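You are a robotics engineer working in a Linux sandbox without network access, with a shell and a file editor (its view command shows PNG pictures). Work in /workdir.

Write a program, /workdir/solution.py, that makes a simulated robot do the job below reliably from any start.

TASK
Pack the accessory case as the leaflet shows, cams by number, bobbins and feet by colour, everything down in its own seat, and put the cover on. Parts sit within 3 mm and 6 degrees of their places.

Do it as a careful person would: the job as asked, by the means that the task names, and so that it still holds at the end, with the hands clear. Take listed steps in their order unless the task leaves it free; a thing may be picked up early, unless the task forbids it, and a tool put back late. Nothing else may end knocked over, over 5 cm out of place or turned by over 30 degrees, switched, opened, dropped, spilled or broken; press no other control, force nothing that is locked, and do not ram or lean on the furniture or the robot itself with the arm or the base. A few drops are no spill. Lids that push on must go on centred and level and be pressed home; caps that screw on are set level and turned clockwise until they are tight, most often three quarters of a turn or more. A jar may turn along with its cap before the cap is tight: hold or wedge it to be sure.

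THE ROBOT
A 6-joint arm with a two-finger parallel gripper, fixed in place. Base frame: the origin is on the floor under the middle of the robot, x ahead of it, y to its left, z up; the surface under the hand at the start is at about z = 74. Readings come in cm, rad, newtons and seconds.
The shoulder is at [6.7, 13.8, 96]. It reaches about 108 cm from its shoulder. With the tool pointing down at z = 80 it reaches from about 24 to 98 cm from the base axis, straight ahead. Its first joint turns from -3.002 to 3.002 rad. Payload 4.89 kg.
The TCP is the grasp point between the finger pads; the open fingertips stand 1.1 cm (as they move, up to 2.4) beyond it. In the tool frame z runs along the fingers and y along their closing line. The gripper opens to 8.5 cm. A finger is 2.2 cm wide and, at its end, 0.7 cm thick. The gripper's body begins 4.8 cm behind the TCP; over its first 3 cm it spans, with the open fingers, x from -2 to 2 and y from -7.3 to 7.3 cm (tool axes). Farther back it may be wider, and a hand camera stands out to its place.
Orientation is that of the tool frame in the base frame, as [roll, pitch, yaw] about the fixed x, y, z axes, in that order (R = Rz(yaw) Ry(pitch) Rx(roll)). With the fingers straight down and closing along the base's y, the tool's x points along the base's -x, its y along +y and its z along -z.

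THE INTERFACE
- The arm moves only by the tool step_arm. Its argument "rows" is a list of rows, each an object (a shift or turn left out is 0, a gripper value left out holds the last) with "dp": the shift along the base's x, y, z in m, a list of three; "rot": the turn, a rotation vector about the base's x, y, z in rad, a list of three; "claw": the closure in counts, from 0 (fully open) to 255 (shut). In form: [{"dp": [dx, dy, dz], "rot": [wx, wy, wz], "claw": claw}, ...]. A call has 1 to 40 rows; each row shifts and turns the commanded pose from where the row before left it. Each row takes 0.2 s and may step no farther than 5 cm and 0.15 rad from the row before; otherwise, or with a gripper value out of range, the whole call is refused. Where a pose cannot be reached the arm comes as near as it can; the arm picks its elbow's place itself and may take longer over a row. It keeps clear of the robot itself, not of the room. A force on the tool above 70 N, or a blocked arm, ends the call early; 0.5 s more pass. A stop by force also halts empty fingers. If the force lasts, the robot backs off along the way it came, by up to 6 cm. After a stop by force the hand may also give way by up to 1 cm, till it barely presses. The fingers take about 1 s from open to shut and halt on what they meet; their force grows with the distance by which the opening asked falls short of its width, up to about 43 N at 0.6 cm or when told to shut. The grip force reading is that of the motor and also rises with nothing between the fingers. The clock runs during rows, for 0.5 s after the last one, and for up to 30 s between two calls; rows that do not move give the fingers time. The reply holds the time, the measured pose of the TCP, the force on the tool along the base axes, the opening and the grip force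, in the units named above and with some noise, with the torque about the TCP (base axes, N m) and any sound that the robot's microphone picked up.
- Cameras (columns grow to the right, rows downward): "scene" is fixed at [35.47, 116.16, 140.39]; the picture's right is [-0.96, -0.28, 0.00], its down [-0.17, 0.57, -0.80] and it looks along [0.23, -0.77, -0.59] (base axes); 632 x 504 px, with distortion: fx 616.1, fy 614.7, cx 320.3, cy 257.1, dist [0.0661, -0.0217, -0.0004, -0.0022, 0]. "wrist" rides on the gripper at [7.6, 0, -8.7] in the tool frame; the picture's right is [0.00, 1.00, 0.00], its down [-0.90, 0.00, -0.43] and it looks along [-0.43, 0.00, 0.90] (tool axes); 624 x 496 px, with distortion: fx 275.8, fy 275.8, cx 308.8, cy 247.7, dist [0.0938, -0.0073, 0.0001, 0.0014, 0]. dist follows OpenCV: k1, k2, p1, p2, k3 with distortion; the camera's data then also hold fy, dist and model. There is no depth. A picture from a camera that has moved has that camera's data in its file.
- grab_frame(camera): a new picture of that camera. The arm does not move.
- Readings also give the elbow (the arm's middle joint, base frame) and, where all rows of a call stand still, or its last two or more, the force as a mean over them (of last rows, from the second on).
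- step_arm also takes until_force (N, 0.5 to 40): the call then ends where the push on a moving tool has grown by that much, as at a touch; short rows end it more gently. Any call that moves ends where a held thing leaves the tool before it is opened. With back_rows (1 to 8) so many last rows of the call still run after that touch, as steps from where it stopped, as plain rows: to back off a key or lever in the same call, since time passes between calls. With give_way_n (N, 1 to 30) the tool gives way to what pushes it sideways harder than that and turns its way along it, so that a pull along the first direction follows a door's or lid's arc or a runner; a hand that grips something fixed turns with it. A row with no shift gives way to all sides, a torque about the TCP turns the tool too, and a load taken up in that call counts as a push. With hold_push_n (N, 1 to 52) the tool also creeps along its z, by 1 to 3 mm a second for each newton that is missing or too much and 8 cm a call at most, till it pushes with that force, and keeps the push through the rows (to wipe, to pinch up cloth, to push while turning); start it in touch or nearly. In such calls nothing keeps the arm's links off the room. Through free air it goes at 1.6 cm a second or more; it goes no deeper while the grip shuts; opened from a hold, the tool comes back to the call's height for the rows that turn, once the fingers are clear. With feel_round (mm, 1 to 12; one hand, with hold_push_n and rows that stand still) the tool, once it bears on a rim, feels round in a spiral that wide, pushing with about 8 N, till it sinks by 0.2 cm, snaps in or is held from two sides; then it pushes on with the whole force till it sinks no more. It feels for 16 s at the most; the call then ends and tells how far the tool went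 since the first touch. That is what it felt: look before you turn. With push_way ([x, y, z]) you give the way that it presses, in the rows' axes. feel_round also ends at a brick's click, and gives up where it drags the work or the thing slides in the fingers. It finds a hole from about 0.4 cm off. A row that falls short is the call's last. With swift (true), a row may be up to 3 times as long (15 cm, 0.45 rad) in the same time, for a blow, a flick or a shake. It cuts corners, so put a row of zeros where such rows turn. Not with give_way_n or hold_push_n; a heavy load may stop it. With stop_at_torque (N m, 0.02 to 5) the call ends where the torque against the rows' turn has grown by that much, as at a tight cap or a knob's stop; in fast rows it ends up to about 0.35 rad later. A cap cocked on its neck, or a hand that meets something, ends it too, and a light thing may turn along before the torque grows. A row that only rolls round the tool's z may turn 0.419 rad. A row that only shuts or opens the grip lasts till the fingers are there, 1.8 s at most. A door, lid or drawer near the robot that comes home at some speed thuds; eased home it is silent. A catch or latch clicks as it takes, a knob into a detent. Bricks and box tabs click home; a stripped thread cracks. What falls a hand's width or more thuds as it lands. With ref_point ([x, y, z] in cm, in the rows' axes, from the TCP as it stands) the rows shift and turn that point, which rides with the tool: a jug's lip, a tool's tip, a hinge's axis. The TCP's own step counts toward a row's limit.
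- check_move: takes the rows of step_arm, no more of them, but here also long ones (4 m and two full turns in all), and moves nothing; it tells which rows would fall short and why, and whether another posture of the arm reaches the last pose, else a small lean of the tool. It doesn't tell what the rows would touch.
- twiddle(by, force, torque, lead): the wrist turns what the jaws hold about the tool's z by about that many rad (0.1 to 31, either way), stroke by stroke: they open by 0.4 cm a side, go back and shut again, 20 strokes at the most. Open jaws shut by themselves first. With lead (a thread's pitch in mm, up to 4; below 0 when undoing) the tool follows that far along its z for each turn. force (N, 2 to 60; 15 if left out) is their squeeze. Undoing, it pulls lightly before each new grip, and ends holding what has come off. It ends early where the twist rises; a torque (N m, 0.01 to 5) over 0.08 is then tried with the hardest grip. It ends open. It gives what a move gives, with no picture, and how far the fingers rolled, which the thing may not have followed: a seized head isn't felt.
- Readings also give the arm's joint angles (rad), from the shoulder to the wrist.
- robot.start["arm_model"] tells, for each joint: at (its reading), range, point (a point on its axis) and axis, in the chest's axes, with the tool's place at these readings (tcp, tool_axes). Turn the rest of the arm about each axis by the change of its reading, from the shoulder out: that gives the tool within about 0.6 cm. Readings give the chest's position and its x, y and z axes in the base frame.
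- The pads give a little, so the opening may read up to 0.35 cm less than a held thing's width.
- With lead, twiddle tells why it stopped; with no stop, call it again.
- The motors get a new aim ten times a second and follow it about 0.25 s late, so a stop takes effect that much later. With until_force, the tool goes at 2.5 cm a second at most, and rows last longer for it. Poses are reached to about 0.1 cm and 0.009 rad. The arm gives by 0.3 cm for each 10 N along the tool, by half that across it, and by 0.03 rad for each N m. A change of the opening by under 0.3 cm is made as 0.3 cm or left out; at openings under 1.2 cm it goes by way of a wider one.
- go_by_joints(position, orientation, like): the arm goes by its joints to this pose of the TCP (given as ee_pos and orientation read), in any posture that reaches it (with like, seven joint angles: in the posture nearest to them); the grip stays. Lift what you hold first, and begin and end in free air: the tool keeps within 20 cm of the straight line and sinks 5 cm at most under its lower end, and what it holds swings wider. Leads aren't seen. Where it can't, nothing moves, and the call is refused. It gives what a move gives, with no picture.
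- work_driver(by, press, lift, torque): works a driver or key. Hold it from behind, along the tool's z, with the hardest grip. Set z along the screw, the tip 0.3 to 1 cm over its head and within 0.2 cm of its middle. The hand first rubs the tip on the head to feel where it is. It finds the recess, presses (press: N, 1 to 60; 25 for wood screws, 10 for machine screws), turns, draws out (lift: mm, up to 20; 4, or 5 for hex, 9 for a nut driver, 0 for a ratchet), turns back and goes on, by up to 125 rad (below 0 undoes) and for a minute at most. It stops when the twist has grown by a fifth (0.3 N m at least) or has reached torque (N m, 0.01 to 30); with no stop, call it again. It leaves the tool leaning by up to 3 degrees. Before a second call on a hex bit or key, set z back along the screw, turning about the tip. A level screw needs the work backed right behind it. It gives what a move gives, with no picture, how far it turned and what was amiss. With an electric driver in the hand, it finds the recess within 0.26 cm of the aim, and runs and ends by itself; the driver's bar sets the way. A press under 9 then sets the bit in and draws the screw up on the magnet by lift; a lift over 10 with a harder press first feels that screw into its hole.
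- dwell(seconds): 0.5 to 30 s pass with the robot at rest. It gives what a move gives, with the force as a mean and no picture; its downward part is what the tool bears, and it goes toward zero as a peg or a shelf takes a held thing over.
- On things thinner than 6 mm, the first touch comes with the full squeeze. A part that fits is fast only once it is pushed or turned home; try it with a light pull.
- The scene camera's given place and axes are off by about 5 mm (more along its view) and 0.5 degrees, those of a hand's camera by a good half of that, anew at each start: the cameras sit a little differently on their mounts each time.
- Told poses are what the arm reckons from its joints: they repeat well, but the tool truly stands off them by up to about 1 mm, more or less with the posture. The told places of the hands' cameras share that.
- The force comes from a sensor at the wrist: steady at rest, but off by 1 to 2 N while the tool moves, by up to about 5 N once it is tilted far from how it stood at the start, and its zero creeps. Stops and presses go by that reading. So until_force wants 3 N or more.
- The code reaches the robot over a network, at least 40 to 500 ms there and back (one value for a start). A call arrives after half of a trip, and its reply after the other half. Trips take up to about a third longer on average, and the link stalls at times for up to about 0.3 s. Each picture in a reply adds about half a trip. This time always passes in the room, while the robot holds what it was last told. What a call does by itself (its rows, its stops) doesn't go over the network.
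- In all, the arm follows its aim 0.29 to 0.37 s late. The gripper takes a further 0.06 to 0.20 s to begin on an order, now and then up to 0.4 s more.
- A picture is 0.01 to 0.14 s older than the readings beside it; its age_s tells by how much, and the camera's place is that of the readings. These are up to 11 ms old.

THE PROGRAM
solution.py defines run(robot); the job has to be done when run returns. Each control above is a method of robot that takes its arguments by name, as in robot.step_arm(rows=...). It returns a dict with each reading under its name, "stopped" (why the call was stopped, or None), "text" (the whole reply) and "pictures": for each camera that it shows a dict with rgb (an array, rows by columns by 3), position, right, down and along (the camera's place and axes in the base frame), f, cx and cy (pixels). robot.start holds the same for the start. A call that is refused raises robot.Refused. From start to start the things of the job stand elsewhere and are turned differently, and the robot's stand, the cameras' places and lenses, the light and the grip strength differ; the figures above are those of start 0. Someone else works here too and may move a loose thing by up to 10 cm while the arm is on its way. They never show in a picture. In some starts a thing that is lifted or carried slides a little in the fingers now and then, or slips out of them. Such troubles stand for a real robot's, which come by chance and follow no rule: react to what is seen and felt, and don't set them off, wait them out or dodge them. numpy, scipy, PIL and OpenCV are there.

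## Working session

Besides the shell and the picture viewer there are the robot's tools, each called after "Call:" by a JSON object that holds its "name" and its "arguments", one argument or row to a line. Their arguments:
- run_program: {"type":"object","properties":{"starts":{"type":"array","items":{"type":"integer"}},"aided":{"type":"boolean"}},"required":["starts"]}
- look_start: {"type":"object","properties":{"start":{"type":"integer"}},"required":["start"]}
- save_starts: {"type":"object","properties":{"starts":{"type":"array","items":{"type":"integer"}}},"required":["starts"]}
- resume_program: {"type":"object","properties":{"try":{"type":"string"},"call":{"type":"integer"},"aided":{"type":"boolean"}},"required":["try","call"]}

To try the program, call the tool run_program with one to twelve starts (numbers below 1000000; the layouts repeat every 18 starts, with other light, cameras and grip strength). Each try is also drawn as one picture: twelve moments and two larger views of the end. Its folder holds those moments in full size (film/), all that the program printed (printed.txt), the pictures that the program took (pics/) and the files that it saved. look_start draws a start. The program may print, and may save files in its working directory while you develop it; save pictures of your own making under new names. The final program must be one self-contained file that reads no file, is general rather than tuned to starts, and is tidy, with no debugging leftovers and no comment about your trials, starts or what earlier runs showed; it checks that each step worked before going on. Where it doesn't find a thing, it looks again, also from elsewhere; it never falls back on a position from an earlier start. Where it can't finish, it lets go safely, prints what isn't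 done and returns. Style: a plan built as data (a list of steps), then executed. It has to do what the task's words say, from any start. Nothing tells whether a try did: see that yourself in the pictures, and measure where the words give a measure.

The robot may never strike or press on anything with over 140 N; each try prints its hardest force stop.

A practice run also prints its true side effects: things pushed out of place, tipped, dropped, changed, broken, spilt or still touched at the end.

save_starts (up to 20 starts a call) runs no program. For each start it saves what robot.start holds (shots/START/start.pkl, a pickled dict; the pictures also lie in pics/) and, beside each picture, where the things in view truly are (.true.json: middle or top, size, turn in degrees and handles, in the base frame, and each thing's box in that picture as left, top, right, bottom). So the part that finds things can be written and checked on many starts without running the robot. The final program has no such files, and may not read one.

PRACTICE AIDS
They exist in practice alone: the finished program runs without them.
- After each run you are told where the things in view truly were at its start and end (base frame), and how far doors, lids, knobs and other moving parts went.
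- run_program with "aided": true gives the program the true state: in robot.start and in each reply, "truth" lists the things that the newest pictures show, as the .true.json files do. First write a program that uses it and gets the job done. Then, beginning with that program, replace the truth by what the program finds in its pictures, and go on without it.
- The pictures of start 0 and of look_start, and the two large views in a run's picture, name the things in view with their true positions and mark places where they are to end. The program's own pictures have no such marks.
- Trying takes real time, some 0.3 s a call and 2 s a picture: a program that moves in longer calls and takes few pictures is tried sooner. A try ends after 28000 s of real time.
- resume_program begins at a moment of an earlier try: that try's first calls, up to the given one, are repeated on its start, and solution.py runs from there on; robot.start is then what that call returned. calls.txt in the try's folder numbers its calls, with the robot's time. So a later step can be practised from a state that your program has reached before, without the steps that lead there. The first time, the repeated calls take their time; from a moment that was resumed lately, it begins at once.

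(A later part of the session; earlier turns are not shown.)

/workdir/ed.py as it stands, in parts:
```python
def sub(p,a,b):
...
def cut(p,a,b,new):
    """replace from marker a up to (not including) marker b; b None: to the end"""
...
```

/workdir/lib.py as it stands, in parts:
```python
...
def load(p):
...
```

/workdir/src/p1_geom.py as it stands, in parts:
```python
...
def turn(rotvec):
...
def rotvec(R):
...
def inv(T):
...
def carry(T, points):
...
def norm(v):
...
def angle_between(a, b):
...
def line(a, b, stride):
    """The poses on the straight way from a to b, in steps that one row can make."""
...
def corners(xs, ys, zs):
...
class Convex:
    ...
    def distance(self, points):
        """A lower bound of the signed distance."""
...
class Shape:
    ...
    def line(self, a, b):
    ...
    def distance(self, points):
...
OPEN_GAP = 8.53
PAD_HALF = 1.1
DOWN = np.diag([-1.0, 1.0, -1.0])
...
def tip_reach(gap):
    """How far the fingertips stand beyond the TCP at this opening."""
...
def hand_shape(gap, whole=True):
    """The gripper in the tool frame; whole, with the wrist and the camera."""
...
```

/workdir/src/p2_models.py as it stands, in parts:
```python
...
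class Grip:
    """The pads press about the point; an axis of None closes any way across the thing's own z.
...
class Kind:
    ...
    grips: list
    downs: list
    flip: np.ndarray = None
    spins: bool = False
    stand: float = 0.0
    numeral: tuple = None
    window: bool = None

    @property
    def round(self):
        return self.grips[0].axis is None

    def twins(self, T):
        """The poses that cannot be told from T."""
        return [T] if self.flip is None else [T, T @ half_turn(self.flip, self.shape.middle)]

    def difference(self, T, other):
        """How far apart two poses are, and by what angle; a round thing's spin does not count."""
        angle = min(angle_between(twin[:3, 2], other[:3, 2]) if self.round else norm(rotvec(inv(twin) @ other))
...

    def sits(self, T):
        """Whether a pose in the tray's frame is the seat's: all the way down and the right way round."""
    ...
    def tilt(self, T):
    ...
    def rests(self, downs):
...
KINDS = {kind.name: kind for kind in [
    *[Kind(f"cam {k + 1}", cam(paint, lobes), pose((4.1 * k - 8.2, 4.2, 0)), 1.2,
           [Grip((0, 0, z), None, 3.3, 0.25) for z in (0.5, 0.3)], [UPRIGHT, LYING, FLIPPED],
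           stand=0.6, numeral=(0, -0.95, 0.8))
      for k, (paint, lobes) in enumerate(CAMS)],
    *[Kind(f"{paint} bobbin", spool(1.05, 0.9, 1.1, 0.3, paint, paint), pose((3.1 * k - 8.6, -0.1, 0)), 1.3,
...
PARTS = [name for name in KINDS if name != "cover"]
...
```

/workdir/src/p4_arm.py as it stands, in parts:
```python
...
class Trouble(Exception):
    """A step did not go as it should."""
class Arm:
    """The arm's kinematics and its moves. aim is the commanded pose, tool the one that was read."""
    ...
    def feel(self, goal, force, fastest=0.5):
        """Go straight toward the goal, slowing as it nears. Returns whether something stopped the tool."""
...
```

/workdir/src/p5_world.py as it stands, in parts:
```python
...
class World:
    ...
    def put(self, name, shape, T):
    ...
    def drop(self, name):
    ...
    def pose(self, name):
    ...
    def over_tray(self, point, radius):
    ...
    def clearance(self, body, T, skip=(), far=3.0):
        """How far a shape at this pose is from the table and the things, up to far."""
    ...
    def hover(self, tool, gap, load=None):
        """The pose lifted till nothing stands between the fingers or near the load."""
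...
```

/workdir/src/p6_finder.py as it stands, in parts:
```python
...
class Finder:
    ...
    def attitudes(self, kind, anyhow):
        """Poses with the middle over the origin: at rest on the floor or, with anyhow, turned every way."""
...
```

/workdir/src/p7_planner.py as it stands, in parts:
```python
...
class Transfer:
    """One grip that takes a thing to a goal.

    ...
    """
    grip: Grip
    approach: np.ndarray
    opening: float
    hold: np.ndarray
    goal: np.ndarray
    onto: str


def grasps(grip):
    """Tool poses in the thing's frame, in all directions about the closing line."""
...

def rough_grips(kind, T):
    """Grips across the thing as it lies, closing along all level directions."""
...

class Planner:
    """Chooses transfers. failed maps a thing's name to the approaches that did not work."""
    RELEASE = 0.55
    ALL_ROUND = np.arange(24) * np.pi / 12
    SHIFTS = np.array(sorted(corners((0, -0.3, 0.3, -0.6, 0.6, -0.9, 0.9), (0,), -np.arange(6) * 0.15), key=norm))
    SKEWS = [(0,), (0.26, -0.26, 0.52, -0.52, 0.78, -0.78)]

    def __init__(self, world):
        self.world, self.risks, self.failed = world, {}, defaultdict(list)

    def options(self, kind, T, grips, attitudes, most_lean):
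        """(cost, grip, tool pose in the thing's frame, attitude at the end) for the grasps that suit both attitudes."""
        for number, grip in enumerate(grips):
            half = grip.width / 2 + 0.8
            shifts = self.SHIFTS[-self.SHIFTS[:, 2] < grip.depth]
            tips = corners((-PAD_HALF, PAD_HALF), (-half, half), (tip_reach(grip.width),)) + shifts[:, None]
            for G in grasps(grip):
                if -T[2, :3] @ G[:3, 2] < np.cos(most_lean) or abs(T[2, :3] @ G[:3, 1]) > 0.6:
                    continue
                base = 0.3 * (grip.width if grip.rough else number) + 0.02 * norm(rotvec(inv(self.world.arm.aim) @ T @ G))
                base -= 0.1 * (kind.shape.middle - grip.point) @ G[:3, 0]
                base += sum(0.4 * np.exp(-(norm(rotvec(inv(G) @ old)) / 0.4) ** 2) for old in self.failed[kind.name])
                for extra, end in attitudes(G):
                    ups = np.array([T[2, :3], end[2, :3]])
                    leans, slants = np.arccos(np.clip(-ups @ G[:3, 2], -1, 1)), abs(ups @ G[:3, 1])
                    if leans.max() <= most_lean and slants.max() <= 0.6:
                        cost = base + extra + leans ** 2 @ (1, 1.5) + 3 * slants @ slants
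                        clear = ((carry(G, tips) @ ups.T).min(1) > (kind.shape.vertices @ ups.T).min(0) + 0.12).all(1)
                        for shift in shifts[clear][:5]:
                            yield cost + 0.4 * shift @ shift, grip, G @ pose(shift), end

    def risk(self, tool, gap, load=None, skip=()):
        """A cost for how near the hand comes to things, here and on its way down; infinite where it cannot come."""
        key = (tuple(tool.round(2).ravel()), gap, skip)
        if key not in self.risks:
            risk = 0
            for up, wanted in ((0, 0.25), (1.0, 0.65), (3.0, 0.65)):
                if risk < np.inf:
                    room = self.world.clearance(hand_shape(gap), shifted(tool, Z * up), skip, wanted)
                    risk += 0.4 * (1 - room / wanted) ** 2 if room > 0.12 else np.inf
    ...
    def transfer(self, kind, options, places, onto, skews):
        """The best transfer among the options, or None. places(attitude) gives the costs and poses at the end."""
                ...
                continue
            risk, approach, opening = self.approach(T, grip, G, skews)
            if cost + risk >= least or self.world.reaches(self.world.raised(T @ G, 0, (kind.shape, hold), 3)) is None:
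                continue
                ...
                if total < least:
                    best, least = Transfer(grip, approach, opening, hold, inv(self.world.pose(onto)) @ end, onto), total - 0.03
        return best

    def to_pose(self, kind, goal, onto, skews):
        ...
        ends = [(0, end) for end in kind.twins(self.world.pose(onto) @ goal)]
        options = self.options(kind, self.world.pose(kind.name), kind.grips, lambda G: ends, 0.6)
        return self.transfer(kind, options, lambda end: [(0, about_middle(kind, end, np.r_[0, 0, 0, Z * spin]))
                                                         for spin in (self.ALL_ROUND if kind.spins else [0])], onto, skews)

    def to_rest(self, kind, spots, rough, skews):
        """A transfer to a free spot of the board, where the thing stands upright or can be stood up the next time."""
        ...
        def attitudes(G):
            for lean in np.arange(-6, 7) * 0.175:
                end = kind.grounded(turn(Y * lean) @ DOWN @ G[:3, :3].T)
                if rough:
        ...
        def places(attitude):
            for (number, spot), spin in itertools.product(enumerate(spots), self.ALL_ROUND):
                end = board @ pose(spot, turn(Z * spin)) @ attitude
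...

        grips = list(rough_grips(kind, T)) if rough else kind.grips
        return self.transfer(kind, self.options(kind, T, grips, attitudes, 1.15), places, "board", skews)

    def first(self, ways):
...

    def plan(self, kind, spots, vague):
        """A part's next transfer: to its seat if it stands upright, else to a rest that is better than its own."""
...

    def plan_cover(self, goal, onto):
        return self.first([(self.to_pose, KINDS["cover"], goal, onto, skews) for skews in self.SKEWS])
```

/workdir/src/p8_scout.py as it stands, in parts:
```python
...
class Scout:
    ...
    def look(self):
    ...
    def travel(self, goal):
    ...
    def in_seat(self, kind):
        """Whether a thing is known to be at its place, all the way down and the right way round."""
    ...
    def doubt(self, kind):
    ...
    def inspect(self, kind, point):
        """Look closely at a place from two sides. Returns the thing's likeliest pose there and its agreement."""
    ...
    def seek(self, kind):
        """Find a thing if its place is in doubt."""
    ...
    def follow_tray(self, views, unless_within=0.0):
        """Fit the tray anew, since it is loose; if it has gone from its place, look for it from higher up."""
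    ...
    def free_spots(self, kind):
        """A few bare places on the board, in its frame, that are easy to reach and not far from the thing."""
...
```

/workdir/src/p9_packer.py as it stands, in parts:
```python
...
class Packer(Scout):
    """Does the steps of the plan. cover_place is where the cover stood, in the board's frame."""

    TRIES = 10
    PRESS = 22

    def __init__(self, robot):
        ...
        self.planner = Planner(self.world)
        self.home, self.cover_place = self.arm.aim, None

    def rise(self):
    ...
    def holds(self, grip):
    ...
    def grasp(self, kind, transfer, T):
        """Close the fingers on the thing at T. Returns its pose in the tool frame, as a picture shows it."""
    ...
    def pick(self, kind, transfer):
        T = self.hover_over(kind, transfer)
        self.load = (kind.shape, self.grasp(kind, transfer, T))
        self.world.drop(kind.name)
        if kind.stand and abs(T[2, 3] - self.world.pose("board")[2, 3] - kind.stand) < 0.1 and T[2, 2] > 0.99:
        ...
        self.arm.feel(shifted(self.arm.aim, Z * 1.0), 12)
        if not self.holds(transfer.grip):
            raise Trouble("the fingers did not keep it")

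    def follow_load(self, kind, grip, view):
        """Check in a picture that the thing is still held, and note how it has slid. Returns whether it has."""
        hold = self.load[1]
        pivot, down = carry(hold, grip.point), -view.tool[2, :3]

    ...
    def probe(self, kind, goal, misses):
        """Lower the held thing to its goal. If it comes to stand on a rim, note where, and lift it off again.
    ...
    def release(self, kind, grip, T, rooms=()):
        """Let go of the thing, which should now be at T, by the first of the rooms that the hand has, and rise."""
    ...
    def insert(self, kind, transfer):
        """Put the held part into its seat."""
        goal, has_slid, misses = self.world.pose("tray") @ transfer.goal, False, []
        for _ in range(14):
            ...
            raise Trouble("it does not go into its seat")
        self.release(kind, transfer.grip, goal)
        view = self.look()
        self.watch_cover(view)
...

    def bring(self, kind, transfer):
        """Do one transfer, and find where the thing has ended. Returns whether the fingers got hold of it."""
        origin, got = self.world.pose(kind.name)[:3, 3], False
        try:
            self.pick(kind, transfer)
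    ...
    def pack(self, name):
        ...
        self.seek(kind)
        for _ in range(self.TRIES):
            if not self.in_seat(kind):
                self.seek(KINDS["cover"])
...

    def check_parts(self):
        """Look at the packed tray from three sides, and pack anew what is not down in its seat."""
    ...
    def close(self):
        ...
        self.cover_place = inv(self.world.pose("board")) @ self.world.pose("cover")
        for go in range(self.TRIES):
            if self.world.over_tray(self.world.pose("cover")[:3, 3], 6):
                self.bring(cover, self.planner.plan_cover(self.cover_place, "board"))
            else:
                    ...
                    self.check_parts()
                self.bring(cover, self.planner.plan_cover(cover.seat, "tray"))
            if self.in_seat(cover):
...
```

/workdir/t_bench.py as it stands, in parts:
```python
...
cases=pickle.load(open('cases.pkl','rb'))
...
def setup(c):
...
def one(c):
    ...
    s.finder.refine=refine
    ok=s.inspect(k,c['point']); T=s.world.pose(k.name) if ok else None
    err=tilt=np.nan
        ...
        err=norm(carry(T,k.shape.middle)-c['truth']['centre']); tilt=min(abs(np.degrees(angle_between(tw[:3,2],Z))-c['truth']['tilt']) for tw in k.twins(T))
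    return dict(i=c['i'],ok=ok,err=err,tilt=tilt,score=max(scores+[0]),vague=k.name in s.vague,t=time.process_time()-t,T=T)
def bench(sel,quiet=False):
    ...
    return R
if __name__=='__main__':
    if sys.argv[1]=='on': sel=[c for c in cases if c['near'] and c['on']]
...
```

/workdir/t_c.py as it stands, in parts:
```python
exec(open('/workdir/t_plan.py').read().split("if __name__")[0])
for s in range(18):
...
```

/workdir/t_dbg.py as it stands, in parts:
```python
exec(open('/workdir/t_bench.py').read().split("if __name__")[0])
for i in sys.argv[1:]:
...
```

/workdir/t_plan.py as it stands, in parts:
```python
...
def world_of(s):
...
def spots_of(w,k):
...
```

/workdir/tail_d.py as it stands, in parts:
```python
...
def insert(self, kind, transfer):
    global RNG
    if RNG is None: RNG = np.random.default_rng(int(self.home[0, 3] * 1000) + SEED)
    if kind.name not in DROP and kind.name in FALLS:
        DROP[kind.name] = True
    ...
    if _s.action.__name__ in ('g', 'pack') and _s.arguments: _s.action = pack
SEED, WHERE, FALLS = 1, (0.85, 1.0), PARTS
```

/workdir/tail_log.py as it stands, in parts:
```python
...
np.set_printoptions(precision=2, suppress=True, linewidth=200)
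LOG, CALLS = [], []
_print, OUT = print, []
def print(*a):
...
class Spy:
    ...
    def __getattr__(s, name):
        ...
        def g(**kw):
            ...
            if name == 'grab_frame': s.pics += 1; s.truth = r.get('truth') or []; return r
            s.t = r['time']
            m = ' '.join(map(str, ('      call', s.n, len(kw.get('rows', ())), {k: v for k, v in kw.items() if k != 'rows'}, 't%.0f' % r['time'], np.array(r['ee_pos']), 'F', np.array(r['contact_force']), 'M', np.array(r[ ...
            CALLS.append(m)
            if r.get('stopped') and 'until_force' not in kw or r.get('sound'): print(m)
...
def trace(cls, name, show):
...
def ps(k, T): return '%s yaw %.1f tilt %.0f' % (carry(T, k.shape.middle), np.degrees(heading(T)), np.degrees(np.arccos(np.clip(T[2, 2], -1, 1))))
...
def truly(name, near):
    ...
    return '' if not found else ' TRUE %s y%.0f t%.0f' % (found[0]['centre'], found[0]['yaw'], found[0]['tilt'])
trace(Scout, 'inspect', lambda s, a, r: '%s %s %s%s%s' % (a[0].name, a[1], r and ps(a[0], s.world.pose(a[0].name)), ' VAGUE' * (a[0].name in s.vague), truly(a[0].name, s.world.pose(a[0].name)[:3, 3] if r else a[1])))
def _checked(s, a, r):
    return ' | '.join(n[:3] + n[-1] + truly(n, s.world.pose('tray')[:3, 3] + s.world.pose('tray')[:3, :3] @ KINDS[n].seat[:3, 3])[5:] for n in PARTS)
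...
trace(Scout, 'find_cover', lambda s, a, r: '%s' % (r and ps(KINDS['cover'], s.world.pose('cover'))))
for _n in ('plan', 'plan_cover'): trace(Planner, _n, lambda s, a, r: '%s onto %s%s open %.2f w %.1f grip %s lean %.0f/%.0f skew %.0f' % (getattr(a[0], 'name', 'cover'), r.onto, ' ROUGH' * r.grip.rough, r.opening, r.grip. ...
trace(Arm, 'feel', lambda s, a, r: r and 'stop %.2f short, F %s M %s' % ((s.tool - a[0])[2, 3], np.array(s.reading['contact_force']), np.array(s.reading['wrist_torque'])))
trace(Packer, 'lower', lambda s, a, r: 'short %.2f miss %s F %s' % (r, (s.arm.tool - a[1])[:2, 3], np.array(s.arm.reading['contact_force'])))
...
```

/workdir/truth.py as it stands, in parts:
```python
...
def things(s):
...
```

```bash
cd /workdir; export OMP_NUM_THREADS=1 OPENBLAS_NUM_THREADS=1; cat > e1.py <<'EOF'
from ed import *
cut(7,'''def grasps(grip):''','''class Planner:''','''ALL_ROUND = np.arange(24) * np.pi / 12


def usual_grasps(kind):
    """(cost, grip, tool pose in the thing's frame) for the thing's own grips, in all directions about the closing line."""
    for number, grip in enumerate(kind.grips):
        for y in [turn(Z * angle) @ X for angle in ALL_ROUND] if grip.axis is None else (grip.axis, -grip.axis):
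            for z in (turn(y * angle) @ -Z for angle in ALL_ROUND):
                place = grip.point + z * (grip.depth - tip_reach(grip.width))
                yield 0.3 * number, grip, pose(place, np.c_[np.cross(y, z), y, z])


def rough_grasps(kind, T):
    """The same for grips from above on any piece of the thing as it lies, where the pads meet it on opposite sides."""
    least = np.ptp(kind.shape.vertices, axis=0).min() - kind.grips[0].squeeze
    for yaw, lean in itertools.product(ALL_ROUND, (0, 0.3, -0.3, 0.6, -0.6)):
        frame = pose(kind.shape.centre_of_mass, T[:3, :3].T @ turn(Z * yaw) @ turn(Y * lean) @ DOWN)
        skin = carry(inv(frame), kind.shape.skin)
        for aside, depth in itertools.product(np.arange(-4, 5) * 0.6, (0.45, 0.7, 1.0, 1.4, 2.0)):
            piece = skin[abs(skin[:, 0] - aside) < PAD_HALF + 0.1]
            tip = piece[:, 2].min(initial=99) + depth
            piece = piece[piece[:, 2] < tip]
            width = float(np.ptp(piece[:, 1])) if len(piece) else 0
            if 0.6 < width < OPEN_GAP - 1:
                across = piece[:, 1].min() + width / 2
                left, right = (piece[side * (piece[:, 1] - across) > width / 2 - 0.07, ::2] for side in (1, -1))
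                bite = tip - max(left[:, 1].min(), right[:, 1].min())
                margin = PAD_HALF - max(abs(side[:, 0] - aside).min() for side in (left, right))
                skew = norm(left[:, None] - right).min() / width
                if bite > 0.3 and margin > 0.3 and skew < 0.5:
                    cost = max(0, 1 - bite) ** 2 + 0.5 * (PAD_HALF - margin) + 2 * skew + 0.15 * (abs(aside) + width)
                    grip = Grip(carry(frame, (aside, across, tip - bite)), frame[:3, 1], width, bite, width - least, True)
                    yield cost, grip, frame @ pose((aside, across, tip - tip_reach(width)))


''')
sub(7,'''    ALL_ROUND = np.arange(24) * np.pi / 12
    SHIFTS''','''    SHIFTS''')
cut(7,'''    def options(self''','''    def risk(self''','''    def options(self, kind, T, grasps, attitudes, most_lean):
        """(cost, grip, tool pose in the thing's frame, attitude at the end) for the grasps that suit both attitudes."""
        for base, grip, G in grasps:
            if -T[2, :3] @ G[:3, 2] < np.cos(most_lean) or abs(T[2, :3] @ G[:3, 1]) > 0.6:
                continue
            half = grip.width / 2 + 0.8
            shifts = self.SHIFTS[:1] if grip.rough else self.SHIFTS[-self.SHIFTS[:, 2] < grip.depth]
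            tips = carry(G, corners((-PAD_HALF, PAD_HALF), (-half, half), (tip_reach(grip.width),)) + shifts[:, None])
            base += 0.02 * norm(rotvec(inv(self.world.arm.aim) @ T @ G))
            base -= 0.1 * (kind.shape.middle - grip.point) @ G[:3, 0]
            base += sum(0.4 * np.exp(-(norm(rotvec(inv(G) @ old)) / 0.4) ** 2) for old in self.failed[kind.name])
            for extra, end in attitudes(G):
                ups = np.array([T[2, :3], end[2, :3]])
                leans, slants = np.arccos(np.clip(-ups @ G[:3, 2], -1, 1)), abs(ups @ G[:3, 1])
                if leans.max() <= most_lean and slants.max() <= 0.6:
                    cost = base + extra + leans ** 2 @ (1, 1.5) + 3 * slants @ slants
                    clear = ((tips @ ups.T).min(1) > (kind.shape.vertices @ ups.T).min(0) + 0.12).all(1)
                    for shift in shifts[clear][:5]:
                        yield cost + 0.4 * shift @ shift, grip, G @ pose(shift), end

''')
sub(7,'''            risk, approach, opening = self.approach(T, grip, G, skews)
''','''            if grip.rough and self.world.clearance(hand_shape(grip.width), T @ G, (kind.name,), 0.1) < 0.1:
                continue
            risk, approach, opening = self.approach(T, grip, G, skews)
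''')
sub(7,'''self.world.pose(kind.name), kind.grips, lambda''','''self.world.pose(kind.name), usual_grasps(kind), lambda''')
sub(7,'''(self.ALL_ROUND if kind.spins''','''(ALL_ROUND if kind.spins''')
sub(7,'''enumerate(spots), self.ALL_ROUND)''','''enumerate(spots), ALL_ROUND)''')
sub(7,'''            for lean in np.arange(-6, 7) * 0.175:
''','''            for lean in [0] if rough else np.arange(-6, 7) * 0.175:
''')
sub(7,'''        grips = list(rough_grips(kind, T)) if rough else kind.grips
        return self.transfer(kind, self.options(kind, T, grips, attitudes''','''        grasps = rough_grasps(kind, T) if rough else usual_grasps(kind)
        return self.transfer(kind, self.options(kind, T, grasps, attitudes''')
EOF
python e1.py; cat > t_rough.py <<'EOF'
exec(open('/workdir/t_bench.py').read().split("if __name__")[0])
exec(open('/workdir/t_plan.py').read().split("if __name__")[0].split('\n',1)[1])
def armed(c,s):
    n=int(c['run'].split('start')[1]); st=pickle.load(open(f'shots/{n}/start.pkl','rb')); s.world.arm=Arm(types.SimpleNamespace(start=st))
def found(c):
    s,views=setup(c); k=KINDS[c['kind']]; return s.inspect(k,c['point'])
def plan(c):
    s,views=setup(c); k=KINDS[c['kind']]; armed(c,s); T,score=F[c['i']]
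    if T is None: return None
    w=s.world; w.put(k.name,k.shape,T); p=Planner(w); out='%3d %-11s %4d %-12s score %.2f tilt %3.0f '%(c['i'],c['run'][1:].replace('start',''),c['ns'][-1],k.name,score,np.degrees(k.tilt(T)))
    if k.sits(inv(w.pose('tray'))@T): return None
    sp=spots_of(w,k); im=None
    for rough in (False,True):
        t=time.process_time(); p.risks={}
        tr=p.to_rest(k,sp,rough,(0,)) or (not rough and p.to_rest(k,sp,rough,p.SKEWS[1]))
        out+='| %s %s %.1fs '%('rough' if rough else 'usual','NONE' if not tr else 'w%.1f bite %.1f open +%.2f lean %2.0f room %.2f'%(tr.grip.width,tr.grip.depth,tr.opening-tr.grip.width,np.degrees(angle_between((T@tr.approach)[:3,2],-Z)),w.clearance(hand_shape(tr.opening),T@tr.approach)),time.process_time()-t)
    return out
sel=[c for c in cases if c['near'] and len(c['ns'])>1 and (c['on'] or c['i'] in (260,))]
if not os.path.exists('found.pkl'):
    with Pool(2) as p: pickle.dump(dict(zip([c['i'] for c in sel],p.map(found,sel,chunksize=4))),open('found.pkl','wb'))
F=pickle.load(open('found.pkl','rb'))
if __name__=='__main__':
    if sys.argv[1:]: sel=[cases[int(i)] for i in sys.argv[1:]]
    with Pool(2) as p:
        for l in p.map(plan,sel,chunksize=3):
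            if l: print(l)
EOF
python - <<'EOF'
import pickle
for i,c in enumerate(pickle.load(open('/workdir/cases.pkl','rb'))):
    if c['run']=='025_start16' and 900<c['ns'][-1]<930: print(i,c['kind'],c['ns'],c['truth'],c['on'])
EOF
rm -f found.pkl; timeout 570 python t_rough.py
```

```text
262 grey foot [901, 903] {'name': 'zigzag foot', 'centre': [59.7, 24.6, 77.7], 'size': [1.6, 3.1, 2.4], 'yaw': -1.0, 'tilt': 90, 'foot_top_z': [76.8, 78.6]} True
263 brass foot [918, 920] {'name': 'roller foot', 'centre': [58.4, 31.1, 75.7], 'size': [1.6, 3.1, 2.4], 'yaw': 91.0, 'tilt': 135, 'foot_top_z': [73.7, 77.6]} False
  4 23_5         127 cam 2        score 0.77 tilt   2 | usual w3.3 bite 0.2 open +0.65 lean  2 room 0.18 1.2s | rough w3.2 bite 0.5 open +0.65 lean  0 room 0.19 0.6s 
 13 23_5         351 black bobbin score 0.68 tilt  17 | usual w2.1 bite 0.5 open +1.00 lean 17 room 0.18 3.3s | rough w2.1 bite 1.0 open +1.40 lean 17 room 0.18 0.5s 
 15 23_5         405 pink bobbin  score 0.67 tilt  22 | usual w2.1 bite 0.5 open +1.40 lean 12 room 0.23 1.2s | rough w2.1 bite 0.6 open +1.40 lean  0 room 0.32 0.4s 
 39 23_5         918 reel         score 0.62 tilt  82 | usual w3.0 bite 0.8 open +1.40 lean 43 room 0.21 2.0s | rough w3.0 bite 0.7 open +1.40 lean  0 room 0.65 0.4s 
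 40 23_5         922 reel         score 0.61 tilt  78 | usual w3.0 bite 0.8 open +1.40 lean 18 room 0.13 0.5s | rough w3.0 bite 0.6 open +1.40 lean  0 room 0.45 0.4s 
 41 23_5         928 reel         score 0.61 tilt  78 | usual w3.0 bite 0.8 open +1.40 lean 18 room 0.12 0.6s | rough w3.0 bite 0.6 open +1.40 lean  0 room 0.43 0.4s 
 66 23_9          39 cam 1        score 0.82 tilt   1 | usual w3.3 bite 0.2 open +1.40 lean  1 room 0.45 0.7s | rough w3.3 bite 0.6 open +1.40 lean  0 room 0.34 0.6s 
 81 23_9         369 black bobbin score 0.66 tilt   4 | usual w2.1 bite 0.5 open +0.65 lean  4 room 0.28 1.3s | rough w2.1 bite 0.9 open +0.65 lean  0 room 0.18 0.5s 
 82 23_9         407 pink bobbin  score 0.74 tilt  18 | usual w2.1 bite 0.5 open +1.40 lean  4 room 0.13 1.5s | rough w2.1 bite 0.6 open +1.40 lean 17 room 0.16 0.6s 
 84 23_9         465 teal bobbin  score 0.69 tilt  37 | usual w2.1 bite 0.5 open +1.00 lean  9 room 0.20 0.8s | rough w2.1 bite 0.5 open +1.40 lean  0 room 0.46 0.4s 
 86 23_9         523 orange bobbin score 0.67 tilt  84 | usual w2.1 bite 0.5 open +1.40 lean 39 room 0.30 0.4s | rough w2.1 bite 1.2 open +1.40 lean  0 room 0.27 0.3s 
 88 23_9         545 orange bobbin score 0.61 tilt  85 | usual w2.1 bite 0.5 open +1.40 lean 40 room 0.27 0.4s | rough w2.1 bite 1.2 open +1.40 lean  0 room 0.27 0.3s 
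138 25_0         136 cam 2        score 0.62 tilt  27 | usual w3.3 bite 0.2 open +1.40 lean 12 room 0.18 0.7s | rough w3.1 bite 0.5 open +1.40 lean 17 room 0.17 0.5s 
140 25_0         193 cam 3        score 0.75 tilt  27 | usual w3.3 bite 0.2 open +1.40 lean 12 room 0.62 0.6s | rough w3.3 bite 0.8 open +1.40 lean  0 room 0.41 0.4s 
142 25_0         250 cam 4        score 0.80 tilt   1 | usual w3.3 bite 0.2 open +0.65 lean  1 room 0.28 1.1s | rough w3.2 bite 0.6 open +0.65 lean  0 room 0.17 0.6s 
143 25_0         258 cam 4        score 0.79 tilt   1 | usual w3.3 bite 0.2 open +0.65 lean  1 room 0.26 1.1s | rough w3.2 bite 0.5 open +0.65 lean  0 room 0.19 0.6s 
144 25_0         273 cam 4        score 0.82 tilt   1 | usual w3.3 bite 0.2 open +1.40 lean 31 room 0.16 5.3s | rough NONE 1.0s 
151 25_0         455 pink bobbin  score 0.80 tilt  19 | usual w2.1 bite 0.5 open +1.40 lean  4 room 0.34 0.6s | rough w2.1 bite 0.7 open +0.65 lean  0 room 0.17 0.4s 
153 25_0         512 teal bobbin  score 0.73 tilt   2 | usual w2.1 bite 0.5 open +1.00 lean  2 room 0.19 1.6s | rough w2.1 bite 0.6 open +1.00 lean  0 room 0.16 0.7s 
155 25_0         555 orange bobbin score 0.62 tilt  32 | usual w2.1 bite 0.5 open +1.40 lean  2 room 0.16 1.5s | rough w2.1 bite 0.5 open +0.65 lean 17 room 0.14 0.4s 
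158 25_0         620 grey foot    score 0.40 tilt  86 | usual w0.8 bite 0.3 open +0.65 lean  7 room 0.19 0.9s | rough w2.5 bite 0.5 open +1.40 lean  0 room 0.49 0.4s 
164 25_0         828 white foot   score 0.63 tilt  97 | usual NONE 1.7s | rough w3.1 bite 0.5 open +1.40 lean  0 room 0.18 0.4s 
167 25_0         961 reel         score 0.67 tilt  80 | usual NONE 37.1s | rough w2.9 bite 0.8 open +1.00 lean  0 room 0.48 0.4s 
168 25_0         965 reel         score 0.60 tilt  80 | usual w3.0 bite 0.8 open +1.40 lean 36 room 0.20 9.7s | rough w3.0 bite 0.8 open +1.00 lean  0 room 0.50 0.4s 
169 25_0         969 reel         score 0.66 tilt  85 | usual NONE 32.4s | rough w4.3 bite 0.8 open +1.40 lean  0 room 0.60 0.4s 
170 25_0         993 reel         score 0.61 tilt  84 | usual w3.0 bite 0.8 open +1.00 lean 41 room 0.12 20.4s | rough w4.4 bite 0.7 open +1.40 lean  0 room 0.63 0.5s 
171 25_0         997 reel         score 0.61 tilt  84 | usual w3.0 bite 0.8 open +1.40 lean 39 room 0.19 8.3s | rough w3.0 bite 0.8 open +1.00 lean  0 room 0.39 0.4s 
172 25_0        1001 reel         score 0.62 tilt  82 | usual NONE 36.9s | rough w2.9 bite 0.8 open +1.40 lean  0 room 0.26 0.4s 
179 25_0        1180 reel         score 0.69 tilt  81 | usual NONE 38.6s | rough w4.4 bite 0.5 open +1.40 lean  0 room 0.62 0.5s 
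186 25_11        133 cam 2        score 0.65 tilt  32 | usual w3.3 bite 0.2 open +1.40 lean 18 room 0.18 0.7s | rough w3.1 bite 1.1 open +1.00 lean  0 room 0.21 0.4s 
189 25_11        200 cam 3        score 0.63 tilt  37 | usual w3.3 bite 0.2 open +1.40 lean 22 room 0.67 0.6s | rough w3.3 bite 1.1 open +1.40 lean  0 room 0.51 0.3s 
200 25_11        467 pink bobbin  score 0.83 tilt   3 | usual w2.1 bite 0.5 open +1.40 lean  3 room 0.21 1.2s | rough w2.1 bite 0.4 open +1.40 lean  0 room 0.34 1.0s 
201 25_11        483 pink bobbin  score 0.82 tilt   2 | usual w2.1 bite 0.5 open +1.40 lean  2 room 0.26 1.2s | rough w2.1 bite 0.4 open +1.40 lean  0 room 0.28 1.2s 
204 25_11        534 teal bobbin  score 0.67 tilt  83 | usual w2.1 bite 0.5 open +1.40 lean 23 room 0.18 0.5s | rough w1.2 bite 0.5 open +1.40 lean  0 room 0.22 0.4s 
205 25_11        548 teal bobbin  score 0.65 tilt  85 | usual w2.1 bite 0.5 open +1.40 lean 29 room 0.18 1.2s | rough w1.2 bite 0.6 open +1.40 lean  0 room 0.19 0.4s 
209 25_11        653 grey foot    score 0.66 tilt 103 | usual w0.8 bite 0.3 open +1.40 lean 58 room 0.13 0.1s | rough w0.8 bite 0.7 open +1.40 lean  0 room 0.26 0.4s 
213 25_11        733 brass foot   score 0.63 tilt   2 | usual w0.9 bite 0.8 open +1.40 lean  2 room 0.65 0.1s | rough w0.9 bite 1.0 open +1.40 lean  0 room 0.68 0.5s 
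215 25_11        776 white foot   score 0.67 tilt  90 | usual w0.8 bite 0.3 open +1.40 lean 30 room 0.12 4.1s | rough w3.2 bite 0.7 open +0.65 lean  0 room 0.17 0.5s 
216 25_11        789 white foot   score 0.51 tilt  99 | usual w0.8 bite 0.3 open +1.00 lean 25 room 0.15 0.2s | rough w3.2 bite 0.8 open +1.40 lean  0 room 0.68 0.3s 
217 25_11        803 white foot   score 0.53 tilt 108 | usual w0.8 bite 0.3 open +1.40 lean  4 room 0.18 0.7s | rough w3.1 bite 1.1 open +1.40 lean  0 room 0.33 0.3s 
219 25_11        828 brush        score 0.59 tilt   1 | usual w1.0 bite 0.3 open +1.40 lean  1 room 0.60 0.2s | rough w1.0 bite 1.0 open +1.40 lean  0 room 0.38 0.4s 
220 25_11        884 reel         score 0.68 tilt  77 | usual w3.0 bite 0.8 open +1.40 lean  2 room 0.24 22.6s | rough w3.0 bite 0.8 open +1.40 lean  0 room 0.66 0.3s 
233 25_16         85 cam 2        score 0.74 tilt 179 | usual w3.3 bite 0.2 open +1.40 lean 44 room 0.18 1.3s | rough w3.1 bite 0.6 open +0.65 lean  0 room 0.17 0.6s 
240 25_16        243 cam 4        score 0.60 tilt   1 | usual w3.3 bite 0.2 open +1.40 lean  1 room 0.25 1.0s | rough NONE 1.0s 
242 25_16        309 cam 4        score 0.54 tilt   8 | usual w3.3 bite 0.2 open +1.40 lean  8 room 0.23 0.7s | rough w3.3 bite 0.4 open +1.40 lean  0 room 0.31 0.6s 
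243 25_16        368 cam 4        score 0.56 tilt   7 | usual w3.3 bite 0.2 open +1.40 lean  7 room 0.22 0.7s | rough w3.3 bite 0.4 open +1.40 lean  0 room 0.29 0.5s 
244 25_16        426 cam 4        score 0.55 tilt   3 | usual w3.3 bite 0.2 open +1.40 lean  3 room 0.27 0.7s | rough w3.3 bite 0.5 open +1.40 lean  0 room 0.29 0.5s 
247 25_16        599 cam 5        score 0.67 tilt   0 | usual w3.3 bite 0.2 open +1.40 lean  0 room 0.24 1.2s | rough w3.3 bite 0.6 open +1.40 lean  0 room 0.19 0.7s 
248 25_16        634 black bobbin score 0.60 tilt   1 | usual w2.1 bite 0.5 open +1.40 lean  1 room 0.12 3.4s | rough w2.1 bite 0.4 open +1.40 lean  0 room 0.24 0.9s 
249 25_16        669 pink bobbin  score 0.56 tilt  84 | usual w2.1 bite 0.5 open +1.40 lean 36 room 0.17 0.7s | rough w1.2 bite 0.6 open +1.40 lean  0 room 0.54 0.4s 
251 25_16        725 teal bobbin  score 0.65 tilt  34 | usual w2.1 bite 0.5 open +0.65 lean 26 room 0.12 5.7s | rough w2.1 bite 0.5 open +0.65 lean  0 room 0.22 0.4s 
255 25_16        843 grey foot    score 0.47 tilt  77 | usual w0.8 bite 0.3 open +1.40 lean 33 room 0.18 0.1s | rough w2.6 bite 0.8 open +1.40 lean  0 room 0.37 0.4s 
257 25_16        861 grey foot    score 0.45 tilt  81 | usual w0.8 bite 0.3 open +1.40 lean 21 room 0.15 0.3s | rough w0.9 bite 0.9 open +1.40 lean  0 room 0.24 0.4s 
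279 25_16       1357 grey foot    score 0.42 tilt  95 | usual w0.8 bite 0.3 open +1.40 lean 36 room 0.15 0.1s | rough w2.5 bite 0.8 open +1.40 lean  0 room 0.28 0.4s 
292 25_2          47 cam 1        score 0.66 tilt  27 | usual w3.3 bite 0.2 open +1.40 lean 13 room 0.47 0.6s | rough w3.3 bite 0.7 open +1.40 lean  0 room 0.70 0.4s 
297 25_2         173 cam 3        score 0.71 tilt   1 | usual w3.3 bite 0.2 open +1.40 lean  1 room 0.31 0.7s | rough w3.3 bite 0.5 open +1.40 lean 17 room 0.24 0.6s 
299 25_2         218 cam 4        score 0.53 tilt  20 | usual w3.3 bite 0.2 open +1.40 lean 20 room 0.28 3.3s | rough w3.3 bite 0.9 open +1.40 lean  0 room 0.19 0.6s 
300 25_2         234 cam 4        score 0.55 tilt  22 | usual w3.3 bite 0.2 open +1.40 lean 22 room 0.22 3.3s | rough w3.3 bite 0.8 open +1.40 lean  0 room 0.20 0.6s 
301 25_2         238 cam 4        score 0.54 tilt  21 | usual w3.3 bite 0.2 open +1.40 lean 21 room 0.25 3.4s | rough w3.3 bite 0.8 open +1.40 lean  0 room 0.19 0.6s 
308 25_2         402 pink bobbin  score 0.42 tilt  87 | usual w2.1 bite 0.5 open +1.40 lean 42 room 0.21 0.3s | rough w1.2 bite 1.0 open +1.40 lean 17 room 0.39 0.4s 
310 25_2         459 teal bobbin  score 0.68 tilt   1 | usual w2.1 bite 0.5 open +1.40 lean 61 room 0.13 12.2s | rough w2.1 bite 0.3 open +0.65 lean 17 room 0.20 1.5s 
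317 25_2         633 brass foot   score 0.52 tilt 102 | usual NONE 1.2s | rough w3.1 bite 1.0 open +1.40 lean  0 room 0.27 0.4s 
320 25_2         684 white foot   score 0.56 tilt 101 | usual NONE 2.6s | rough w2.6 bite 0.3 open +1.40 lean  0 room 0.29 0.4s 
325 25_2         830 needle tube  score 0.34 tilt  93 | usual NONE 28.6s | rough NONE 1.0s 
327 25_2         854 needle tube  score 0.38 tilt  91 | usual NONE 19.6s | rough NONE 0.9s 
```

```bash
cd /workdir; python - <<'EOF'
import re,glob,numpy as np
D=[]
for d in sorted(glob.glob('runs/02[345]_*')):
    L=[]
    for l in open(d+'/steps.txt'):
        m=re.match(r"\s+call (\d+) (\d+) (\{.*\}) t(\d+) \[([^\]]+)\] F \[([^\]]+)\] M \[([^\]]+)\] gap (\S+) (\S+) (.*)",l)
        if m: L.append((int(m[1]),m[3],np.array(m[5].split(),float),np.array(m[6].split(),float),float(m[8]),float(m[9]),m[10]))
    for i in range(3,len(L)):
        if "12" in L[i][1] and L[i][5]>5 and L[i-1][1]=='{}' and "'until_force': 6" in L[i-2][1]:
            D.append((d[5:],L[i][0],L[i][3][2]-L[i-3][3][2],L[i][4],L[i][6][:30],np.linalg.norm((L[i][3]-L[i-3][3])[:2])))
a=np.array([x[2] for x in D]); print(len(a),np.percentile(a,[0,1,5,25,50,75,95,99,100]))
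for x in sorted(D,key=lambda x:x[2])[:32]: print(x[0],x[1],'%.1f'%x[2],x[3],x[4],'%.1f'%x[5])
EOF
```

```text
452 [-6.4 -4.8 -1.4 -0.9 -0.6 -0.4  0.   0.3  0.5]
025_start16 251 -6.4 3.33 None  1.9
024_start10 393 -5.2 1.6 None  0.7
023_start9 1383 -4.9 1.6 None  0.1
024_start15 385 -4.9 1.61 None  0.9
024_start11 349 -4.8 1.6 None  0.7
024_start3 398 -4.8 1.6 None  0.7
024_start16 360 -4.7 1.6 None  0.3
023_start9 1433 -4.5 1.6 None  0.6
024_start14 372 -4.4 1.61 None  0.4
023_start9 1408 -4.3 1.6 None  0.6
025_start0 1187 -4.3 3.76 None  2.8
025_start0 3380 -2.7 3.23 None  3.6
025_start2 543 -2.1 0.92 None  0.3
025_start0 4677 -2.0 6.01 None  3.4
024_start15 318 -1.8 2.99 None  0.5
025_start16 93 -1.7 3.25 None  0.8
024_start10 266 -1.6 0.9 None  1.7
024_start15 69 -1.6 3.28 None  0.5
025_start0 1140 -1.6 2.39 None  0.4
023_start5 897 -1.5 3.0 None  0.1
023_start9 141 -1.4 3.33 None  0.6
023_start5 1273 -1.4 1.05 None  0.8
024_start15 277 -1.4 0.88 None  0.9
024_start16 175 -1.4 2.07 None  0.4
025_start2 506 -1.4 2.07 None  0.1
023_start5 1176 -1.3 1.05 None  0.4
023_start9 228 -1.3 3.27 None  0.4
023_start9 607 -1.3 0.88 None  0.6
024_start10 154 -1.3 2.07 None  0.5
024_start10 286 -1.3 0.9 None  1.3
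024_start16 197 -1.3 2.07 None  0.4
024_start3 49 -1.3 3.32 None  0.7
```

```bash
cd /workdir; export OMP_NUM_THREADS=1 OPENBLAS_NUM_THREADS=1; cat > e1.py <<'EOF'
from ed import *
sub(7,'''    """
    grip: Grip
    approach''','''    """
    kind: Kind
    grip: Grip
    approach''')
sub(7,'''                    best, least = Transfer(grip, approach, opening, hold, inv(self.world.pose(onto)) @ end, onto), total - 0.03
''','''                    best = Transfer(kind, grip, approach, opening, hold, inv(self.world.pose(onto)) @ end, onto)
                    least = total - 0.03
''')
cut(7,'''    def plan(self''','''    def plan_cover''','''    def plan(self, kind, spots, roughly):
        """The next transfer for a part: to its seat if it stands upright, else to a rest that is better than its own.

        Where no grip fits, it is a transfer that takes a neighbour out of the way.
        """
        T = self.world.pose(kind.name)
        usual = [way for skews in self.SKEWS for way in [(self.to_pose, kind, kind.seat, "tray", skews)] * (kind.tilt(T) < 0.1)
                 + [(self.to_rest, kind, spots, False, skews)]]
        rough = [(self.to_rest, kind, spots, True, self.SKEWS[0])]
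        gaps = {name: shape.distance(carry(inv(P) @ T, kind.shape.skin)).min()
                for name, (shape, P) in self.world.things.items() if name in PARTS and name != kind.name}
        aside = [(self.to_rest, KINDS[name], spots, anyhow, self.SKEWS[0])
                 for name in sorted(gaps, key=gaps.get) if gaps[name] < 2.5 for anyhow in (False, True)]
        return self.first((rough + usual if roughly else usual + rough) + aside)

''')
sub(9,'''    TRIES = 10
''','''    TRIES, COVER_TRIES = 15, 6
''')
sub(9,'''        self.home, self.cover_place = self.arm.aim, None
''','''        self.home, self.cover_place, self.goes = self.arm.aim, None, Counter()
''')
sub(9,'''cover_place is where the cover stood, in the board's frame."""''','''cover_place is where the cover stood, in the board's frame; goes counts the tries."""''')
sub(9,'''        self.load = (kind.shape, self.grasp(kind, transfer, T))
''','''        unloaded = self.arm.force[2]
        self.load = (kind.shape, self.grasp(kind, transfer, T))
''')
sub(9,'''        if not self.holds(transfer.grip):
            raise Trouble("the fingers did not keep it")
''','''        if not self.holds(transfer.grip):
            raise Trouble("the fingers did not keep it")
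        if kind.name in PARTS and unloaded - self.arm.force[2] > self.PULL:
            self.arm.feel(T @ transfer.approach, 6)
            self.release(kind, transfer.grip, T)
            raise Trouble("it does not come free")
''')
sub(9,'''    PRESS = 22
''','''    PRESS, PULL = 22, 2.4
''')
sub(4,'''    @property
    def joints(self):''','''    @property
    def force(self):
        return np.array(self.reading["contact_force"], float)

    @property
    def joints(self):''')
cut(9,'''        goal, has_slid, misses = self''','''        self.release(kind, transfer.grip, goal)
        view''','''        goal, has_slid, misses, blocked = self.world.pose("tray") @ transfer.goal, False, [], 0
        for _ in range(12):
            if norm((goal @ inv(self.load[1]) - self.arm.aim)[:2, 3]) > 1.5:
                self.travel(self.world.hover(goal @ inv(self.load[1]), self.arm.gap, self.load))
            view = self.look()
            if self.follow_load(kind, transfer.grip, view):
                has_slid, misses = True, []
            self.follow_tray([view], unless_within=0.12 if misses else 0)
            goal = self.world.pose("tray") @ transfer.goal
            if norm((goal @ inv(self.load[1]) - self.arm.aim)[:2, 3]) <= 1.5:
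                short, inside = self.probe(kind, goal, misses)
                if inside:
                    break
                blocked += short > kind.entry + 0.4
                if blocked == 3:
                    raise Trouble("something is in its way")
        else:
            raise Trouble("it does not go into its seat")
''')
sub(9,'''    def bring(self, kind, transfer):''','''    def bring(self, transfer):''')
sub(9,'''        origin, got = self.world.pose(kind.name)[:3, 3], False
''','''        kind = transfer.kind
        origin, got = self.world.pose(kind.name)[:3, 3], False
''')
cut(9,'''        for _ in range(self.TRIES):
            if not self.in_seat(kind):''','''    def check_parts''','''        while not self.in_seat(kind):
            self.goes[name] += 1
            if self.goes[name] > self.TRIES:
                raise Trouble("it would not go to its seat")
            self.seek(KINDS["cover"])
            T = self.world.pose(name)
            awkward = self.vague.get(name, False) or (self.world.over_tray(T[:3, 3], 0) and kind.tilt(T) > 0.7)
            transfer = self.planner.plan(kind, self.free_spots(kind), awkward != (misses % 3 == 2))
            misses = 0 if self.bring(transfer) else misses + 1
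            if transfer.kind is not kind:
                self.doubt(kind)
                self.seek(kind)

''')
sub(9,'''for go in range(self.TRIES):''','''for go in range(self.COVER_TRIES):''')
sub(9,'''self.bring(cover, self.planner.plan_cover(self.cover''','''self.bring(self.planner.plan_cover(self.cover''')
sub(9,'''self.bring(cover, self.planner.plan_cover(cover''','''self.bring(self.planner.plan_cover(cover''')
EOF
python e1.py; cat > t_rand.py <<'EOF'
"""random resting places next to obstacles: is there a plan?"""
exec(open('/workdir/t_plan.py').read().split("if __name__")[0])
from multiprocessing import Pool
def one(seed):
    rng=np.random.default_rng(seed); s=int(rng.integers(18)); w=world_of(s); i=int(rng.integers(16)); name=PARTS[i]; k=KINDS[name]
    for n in PARTS[:i]: w.put(n,KINDS[n].shape,w.pose('tray')@KINDS[n].seat)
    w.drop(name); B=w.pose('board'); where=rng.choice(['tray','on','on','cover','leaflet'])
    for _ in range(3000):
        rest=pose(R=turn(Z*rng.uniform(0,7)))@k.rests([k.downs[rng.integers(len(k.downs))]])[0]
        if where=='on': T=w.pose('tray')@pose((rng.uniform(-10,10),rng.uniform(-6,6),rng.choice([.02,.47])))@rest
        else: T=B@pose((rng.uniform(-15,15),rng.uniform(-39,39),.02))@rest
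        if where=='on':
            if w.clearance(k.shape,T,(),.5)>0: break
        elif 0<w.clearance(k.shape,T,[n for n in w.things if n!=where],1)<.5 and w.clearance(k.shape,T,('board',),.5)>0: break
    else: return None
    w.put(name,k.shape,T); p=Planner(w); t=time.process_time()
    try:
        tr=p.plan(k,spots_of(w,k),w.over_tray(T[:3,3],0) and k.tilt(T)>.7); r='%s %s %s'%('ASIDE '+tr.kind.name if tr.kind is not k else '',tr.onto,'R'*tr.grip.rough)
    except Trouble: r='FAIL'
    return '%d s%d %s %s tilt %.0f at %s: %s %.0fs'%(seed,s,name,where,np.degrees(k.tilt(T)),carry(inv(w.pose('tray')),T[:3,3]),r,time.process_time()-t)
with Pool(2) as p:
    R=[l for l in p.map(one,range(int(sys.argv[1]),int(sys.argv[2])),chunksize=2) if l]
print(len(R)); print('\n'.join(l for l in R if 'FAIL' in l or 'ASIDE' in l or int(l.split()[-1][:-1])>15))
EOF
time timeout 570 python t_rand.py 0 140
```

```text
140
7 s17 brass foot cover tilt 135 at [-24.01  15.28  -0.31]: FAIL 3s
9 s7 reel leaflet tilt 0 at [-22.2   20.    -1.58]:  tray  32s
11 s2 cam 3 cover tilt 90 at [-22.98  18.6    0.07]:  board  19s
22 s13 black bobbin cover tilt 0 at [-33.65  15.01  -1.58]: FAIL 28s
24 s6 black bobbin cover tilt 0 at [-35.22  15.36  -1.58]: FAIL 29s
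37 s2 white foot cover tilt 135 at [-38.22  13.27  -0.31]: FAIL 2s
50 s14 brush cover tilt 0 at [-34.74  16.64  -1.58]: FAIL 9s
55 s17 reel cover tilt 90 at [-25.74  -2.92  -0.11]:  board R 17s
57 s1 brass foot leaflet tilt 99 at [-20.2   20.16  -0.75]: FAIL 2s
77 s1 brush cover tilt 90 at [-37.76  16.1   -0.87]: FAIL 5s
82 s12 oiler cover tilt 90 at [-29.05  14.96  -0.4 ]: FAIL 21s
93 s17 oiler cover tilt 0 at [-33.95  16.06  -1.58]:  board R 79s
99 s17 orange bobbin cover tilt 90 at [-38.57  13.41  -0.55]: FAIL 13s
101 s5 oiler cover tilt 0 at [-38.79   1.93  -1.58]: FAIL 64s
111 s8 cam 3 cover tilt 180 at [-38.07  15.58  -0.78]: FAIL 19s
113 s5 cam 2 cover tilt 90 at [-16.98  16.03  -0.05]:  board  17s
118 s7 needle tube cover tilt 0 at [-26.3   15.38  -1.58]: FAIL 77s
124 s15 brush leaflet tilt 90 at [-17.99  18.55  -0.87]: FAIL 4s
136 s17 cam 3 cover tilt 90 at [-37.63   9.59   0.07]: FAIL 30s
138 s11 grey foot cover tilt 99 at [-13.84   2.28  -0.75]: FAIL 2s
real	5m14.744s
user	10m7.508s
sys	0m0.634s
```

```bash
cd /workdir; export OMP_NUM_THREADS=1 OPENBLAS_NUM_THREADS=1; cat > e1.py <<'EOF'
from ed import *
cut('tail_log.py',"trace(Scout, 'inspect'","def _checked","""trace(Scout, 'inspect', lambda s, a, r: '%s %s %s%s' % (a[0].name, a[1], r[1] > .33 and '%.2f %s' % (r[1], ps(a[0], r[0])), truly(a[0].name, r[0][:3, 3] if r[1] > .33 else a[1])))
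""")
cut('tail_log.py',"for _n in ('plan', 'plan_cover')","trace(Arm, 'feel'","""for _n in ('plan', 'plan_cover'): trace(Planner, _n, lambda s, a, r: '%s onto %s%s open %.2f w %.1f grip %s lean %.0f/%.0f skew %.0f' % (r.kind.name, r.onto, ' ROUGH' * r.grip.rough, r.opening, r.grip.width, carry(r.hold, r.grip.point), *[np.degrees(angle_between((P @ inv(r.hold))[:3, 2], -Z)) for P in (s.world.pose(r.kind.name), s.world.pose(r.onto) @ r.goal)], np.degrees(norm(rotvec(r.approach @ r.hold)))))
""")
sub('tail_log.py',"""            s.t = r['time']
""","""            s.t = r['time']
            if s.t > WATCHDOG: raise RuntimeError('watchdog')
""")
sub('tail_log.py',"LOG, CALLS = [], []","LOG, CALLS, WATCHDOG = [], [], 2300")
sub('tail_d.py',"""    global RNG
    if RNG is None: RNG = np.random.default_rng(int(self.home[0, 3] * 1000) + SEED)
""","""    global RNG, FALLS
    if RNG is None:
        RNG = np.random.default_rng(int(self.world.pose('tray')[0, 3] * 1000) + SEED)
        FALLS = list(RNG.choice(PARTS[:9], FALLS[0], replace=False)) + list(RNG.choice(PARTS[9:], FALLS[1], replace=False))
""")
sub('tail_d.py',"SEED, WHERE, FALLS = 1, (0.85, 1.0), PARTS","SEED, WHERE, FALLS = 1, (0.75, 1.0), (1, 3)")
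sub('t_bench.py',"ok=s.inspect(k,c['point']); T=s.world.pose(k.name) if ok else None","T,sc=s.inspect(k,c['point']); ok=sc>.42; scores=[sc]")
sub('t_bench.py',"vague=k.name in s.vague","vague=False")
EOF
python e1.py; ./mk tail_log.py tail_z.py tail_d.py tail_a.py; (time python t_bench.py off 3 | cut -c1-100; python t_find.py 024_start3 024_start10 020_start1) 2>&1 | tail -30
```

```text
 68 23_9          83 cam 2         near1 on0 v2 ok1 score 0.70 err 0.23 tilt  17 (163)  1s
good 58 of 59 time 67
pos [0.46 0.68 0.77 0.81] neg []

real	0m37.942s
user	1m10.829s
sys	0m0.578s
024_start3 80s reel 0.89/0.30, oilr 0.73/0.35, neee 0.79/0.41, bruh 0.65/0.10, cam1 0.91/0.46, cam2 0.80/0.00, cam3 0.79/0.00, cam4 0.78/0.16, cam5 0.90/0.15, blan 0.82/0.05, pinn 0.89/0.00, tean 0.78/0.00, oran 0.78/0.22, brat 0.72/0.42, whit 0.78/0.38, gret 0.69/0.23
024_start10 86s reel 0.68/0.19, oilr 0.70/0.28, neee 0.69/0.19, bruh 0.62/0.07, cam1 0.83/0.51, cam2 0.72/0.00, cam3 0.66/0.00, cam4 0.67/0.03, cam5 0.79/0.12, blan 0.65/0.31, pinn 0.81/0.00, tean 0.69/0.00, oran 0.71/0.21, brat 0.58/0.33, whit 0.77/0.45, gret 0.64/0.24 T99/99
020_start1 84s reel 0.74/0.24, oilr 0.74/0.20, neee 0.72/0.18, bruh 0.65/0.06, cam1 0.87/0.33, cam2 0.79/0.00, cam3 0.78/0.00, cam4 0.67/0.04, cam5 0.85/0.10, blan 0.78/0.03, pinn 0.87/0.00, tean 0.87/0.00, oran 0.78/0.18, brat 0.64/0.34, whit 0.73/0.33, gret 0.57/0.24 T99/99
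```

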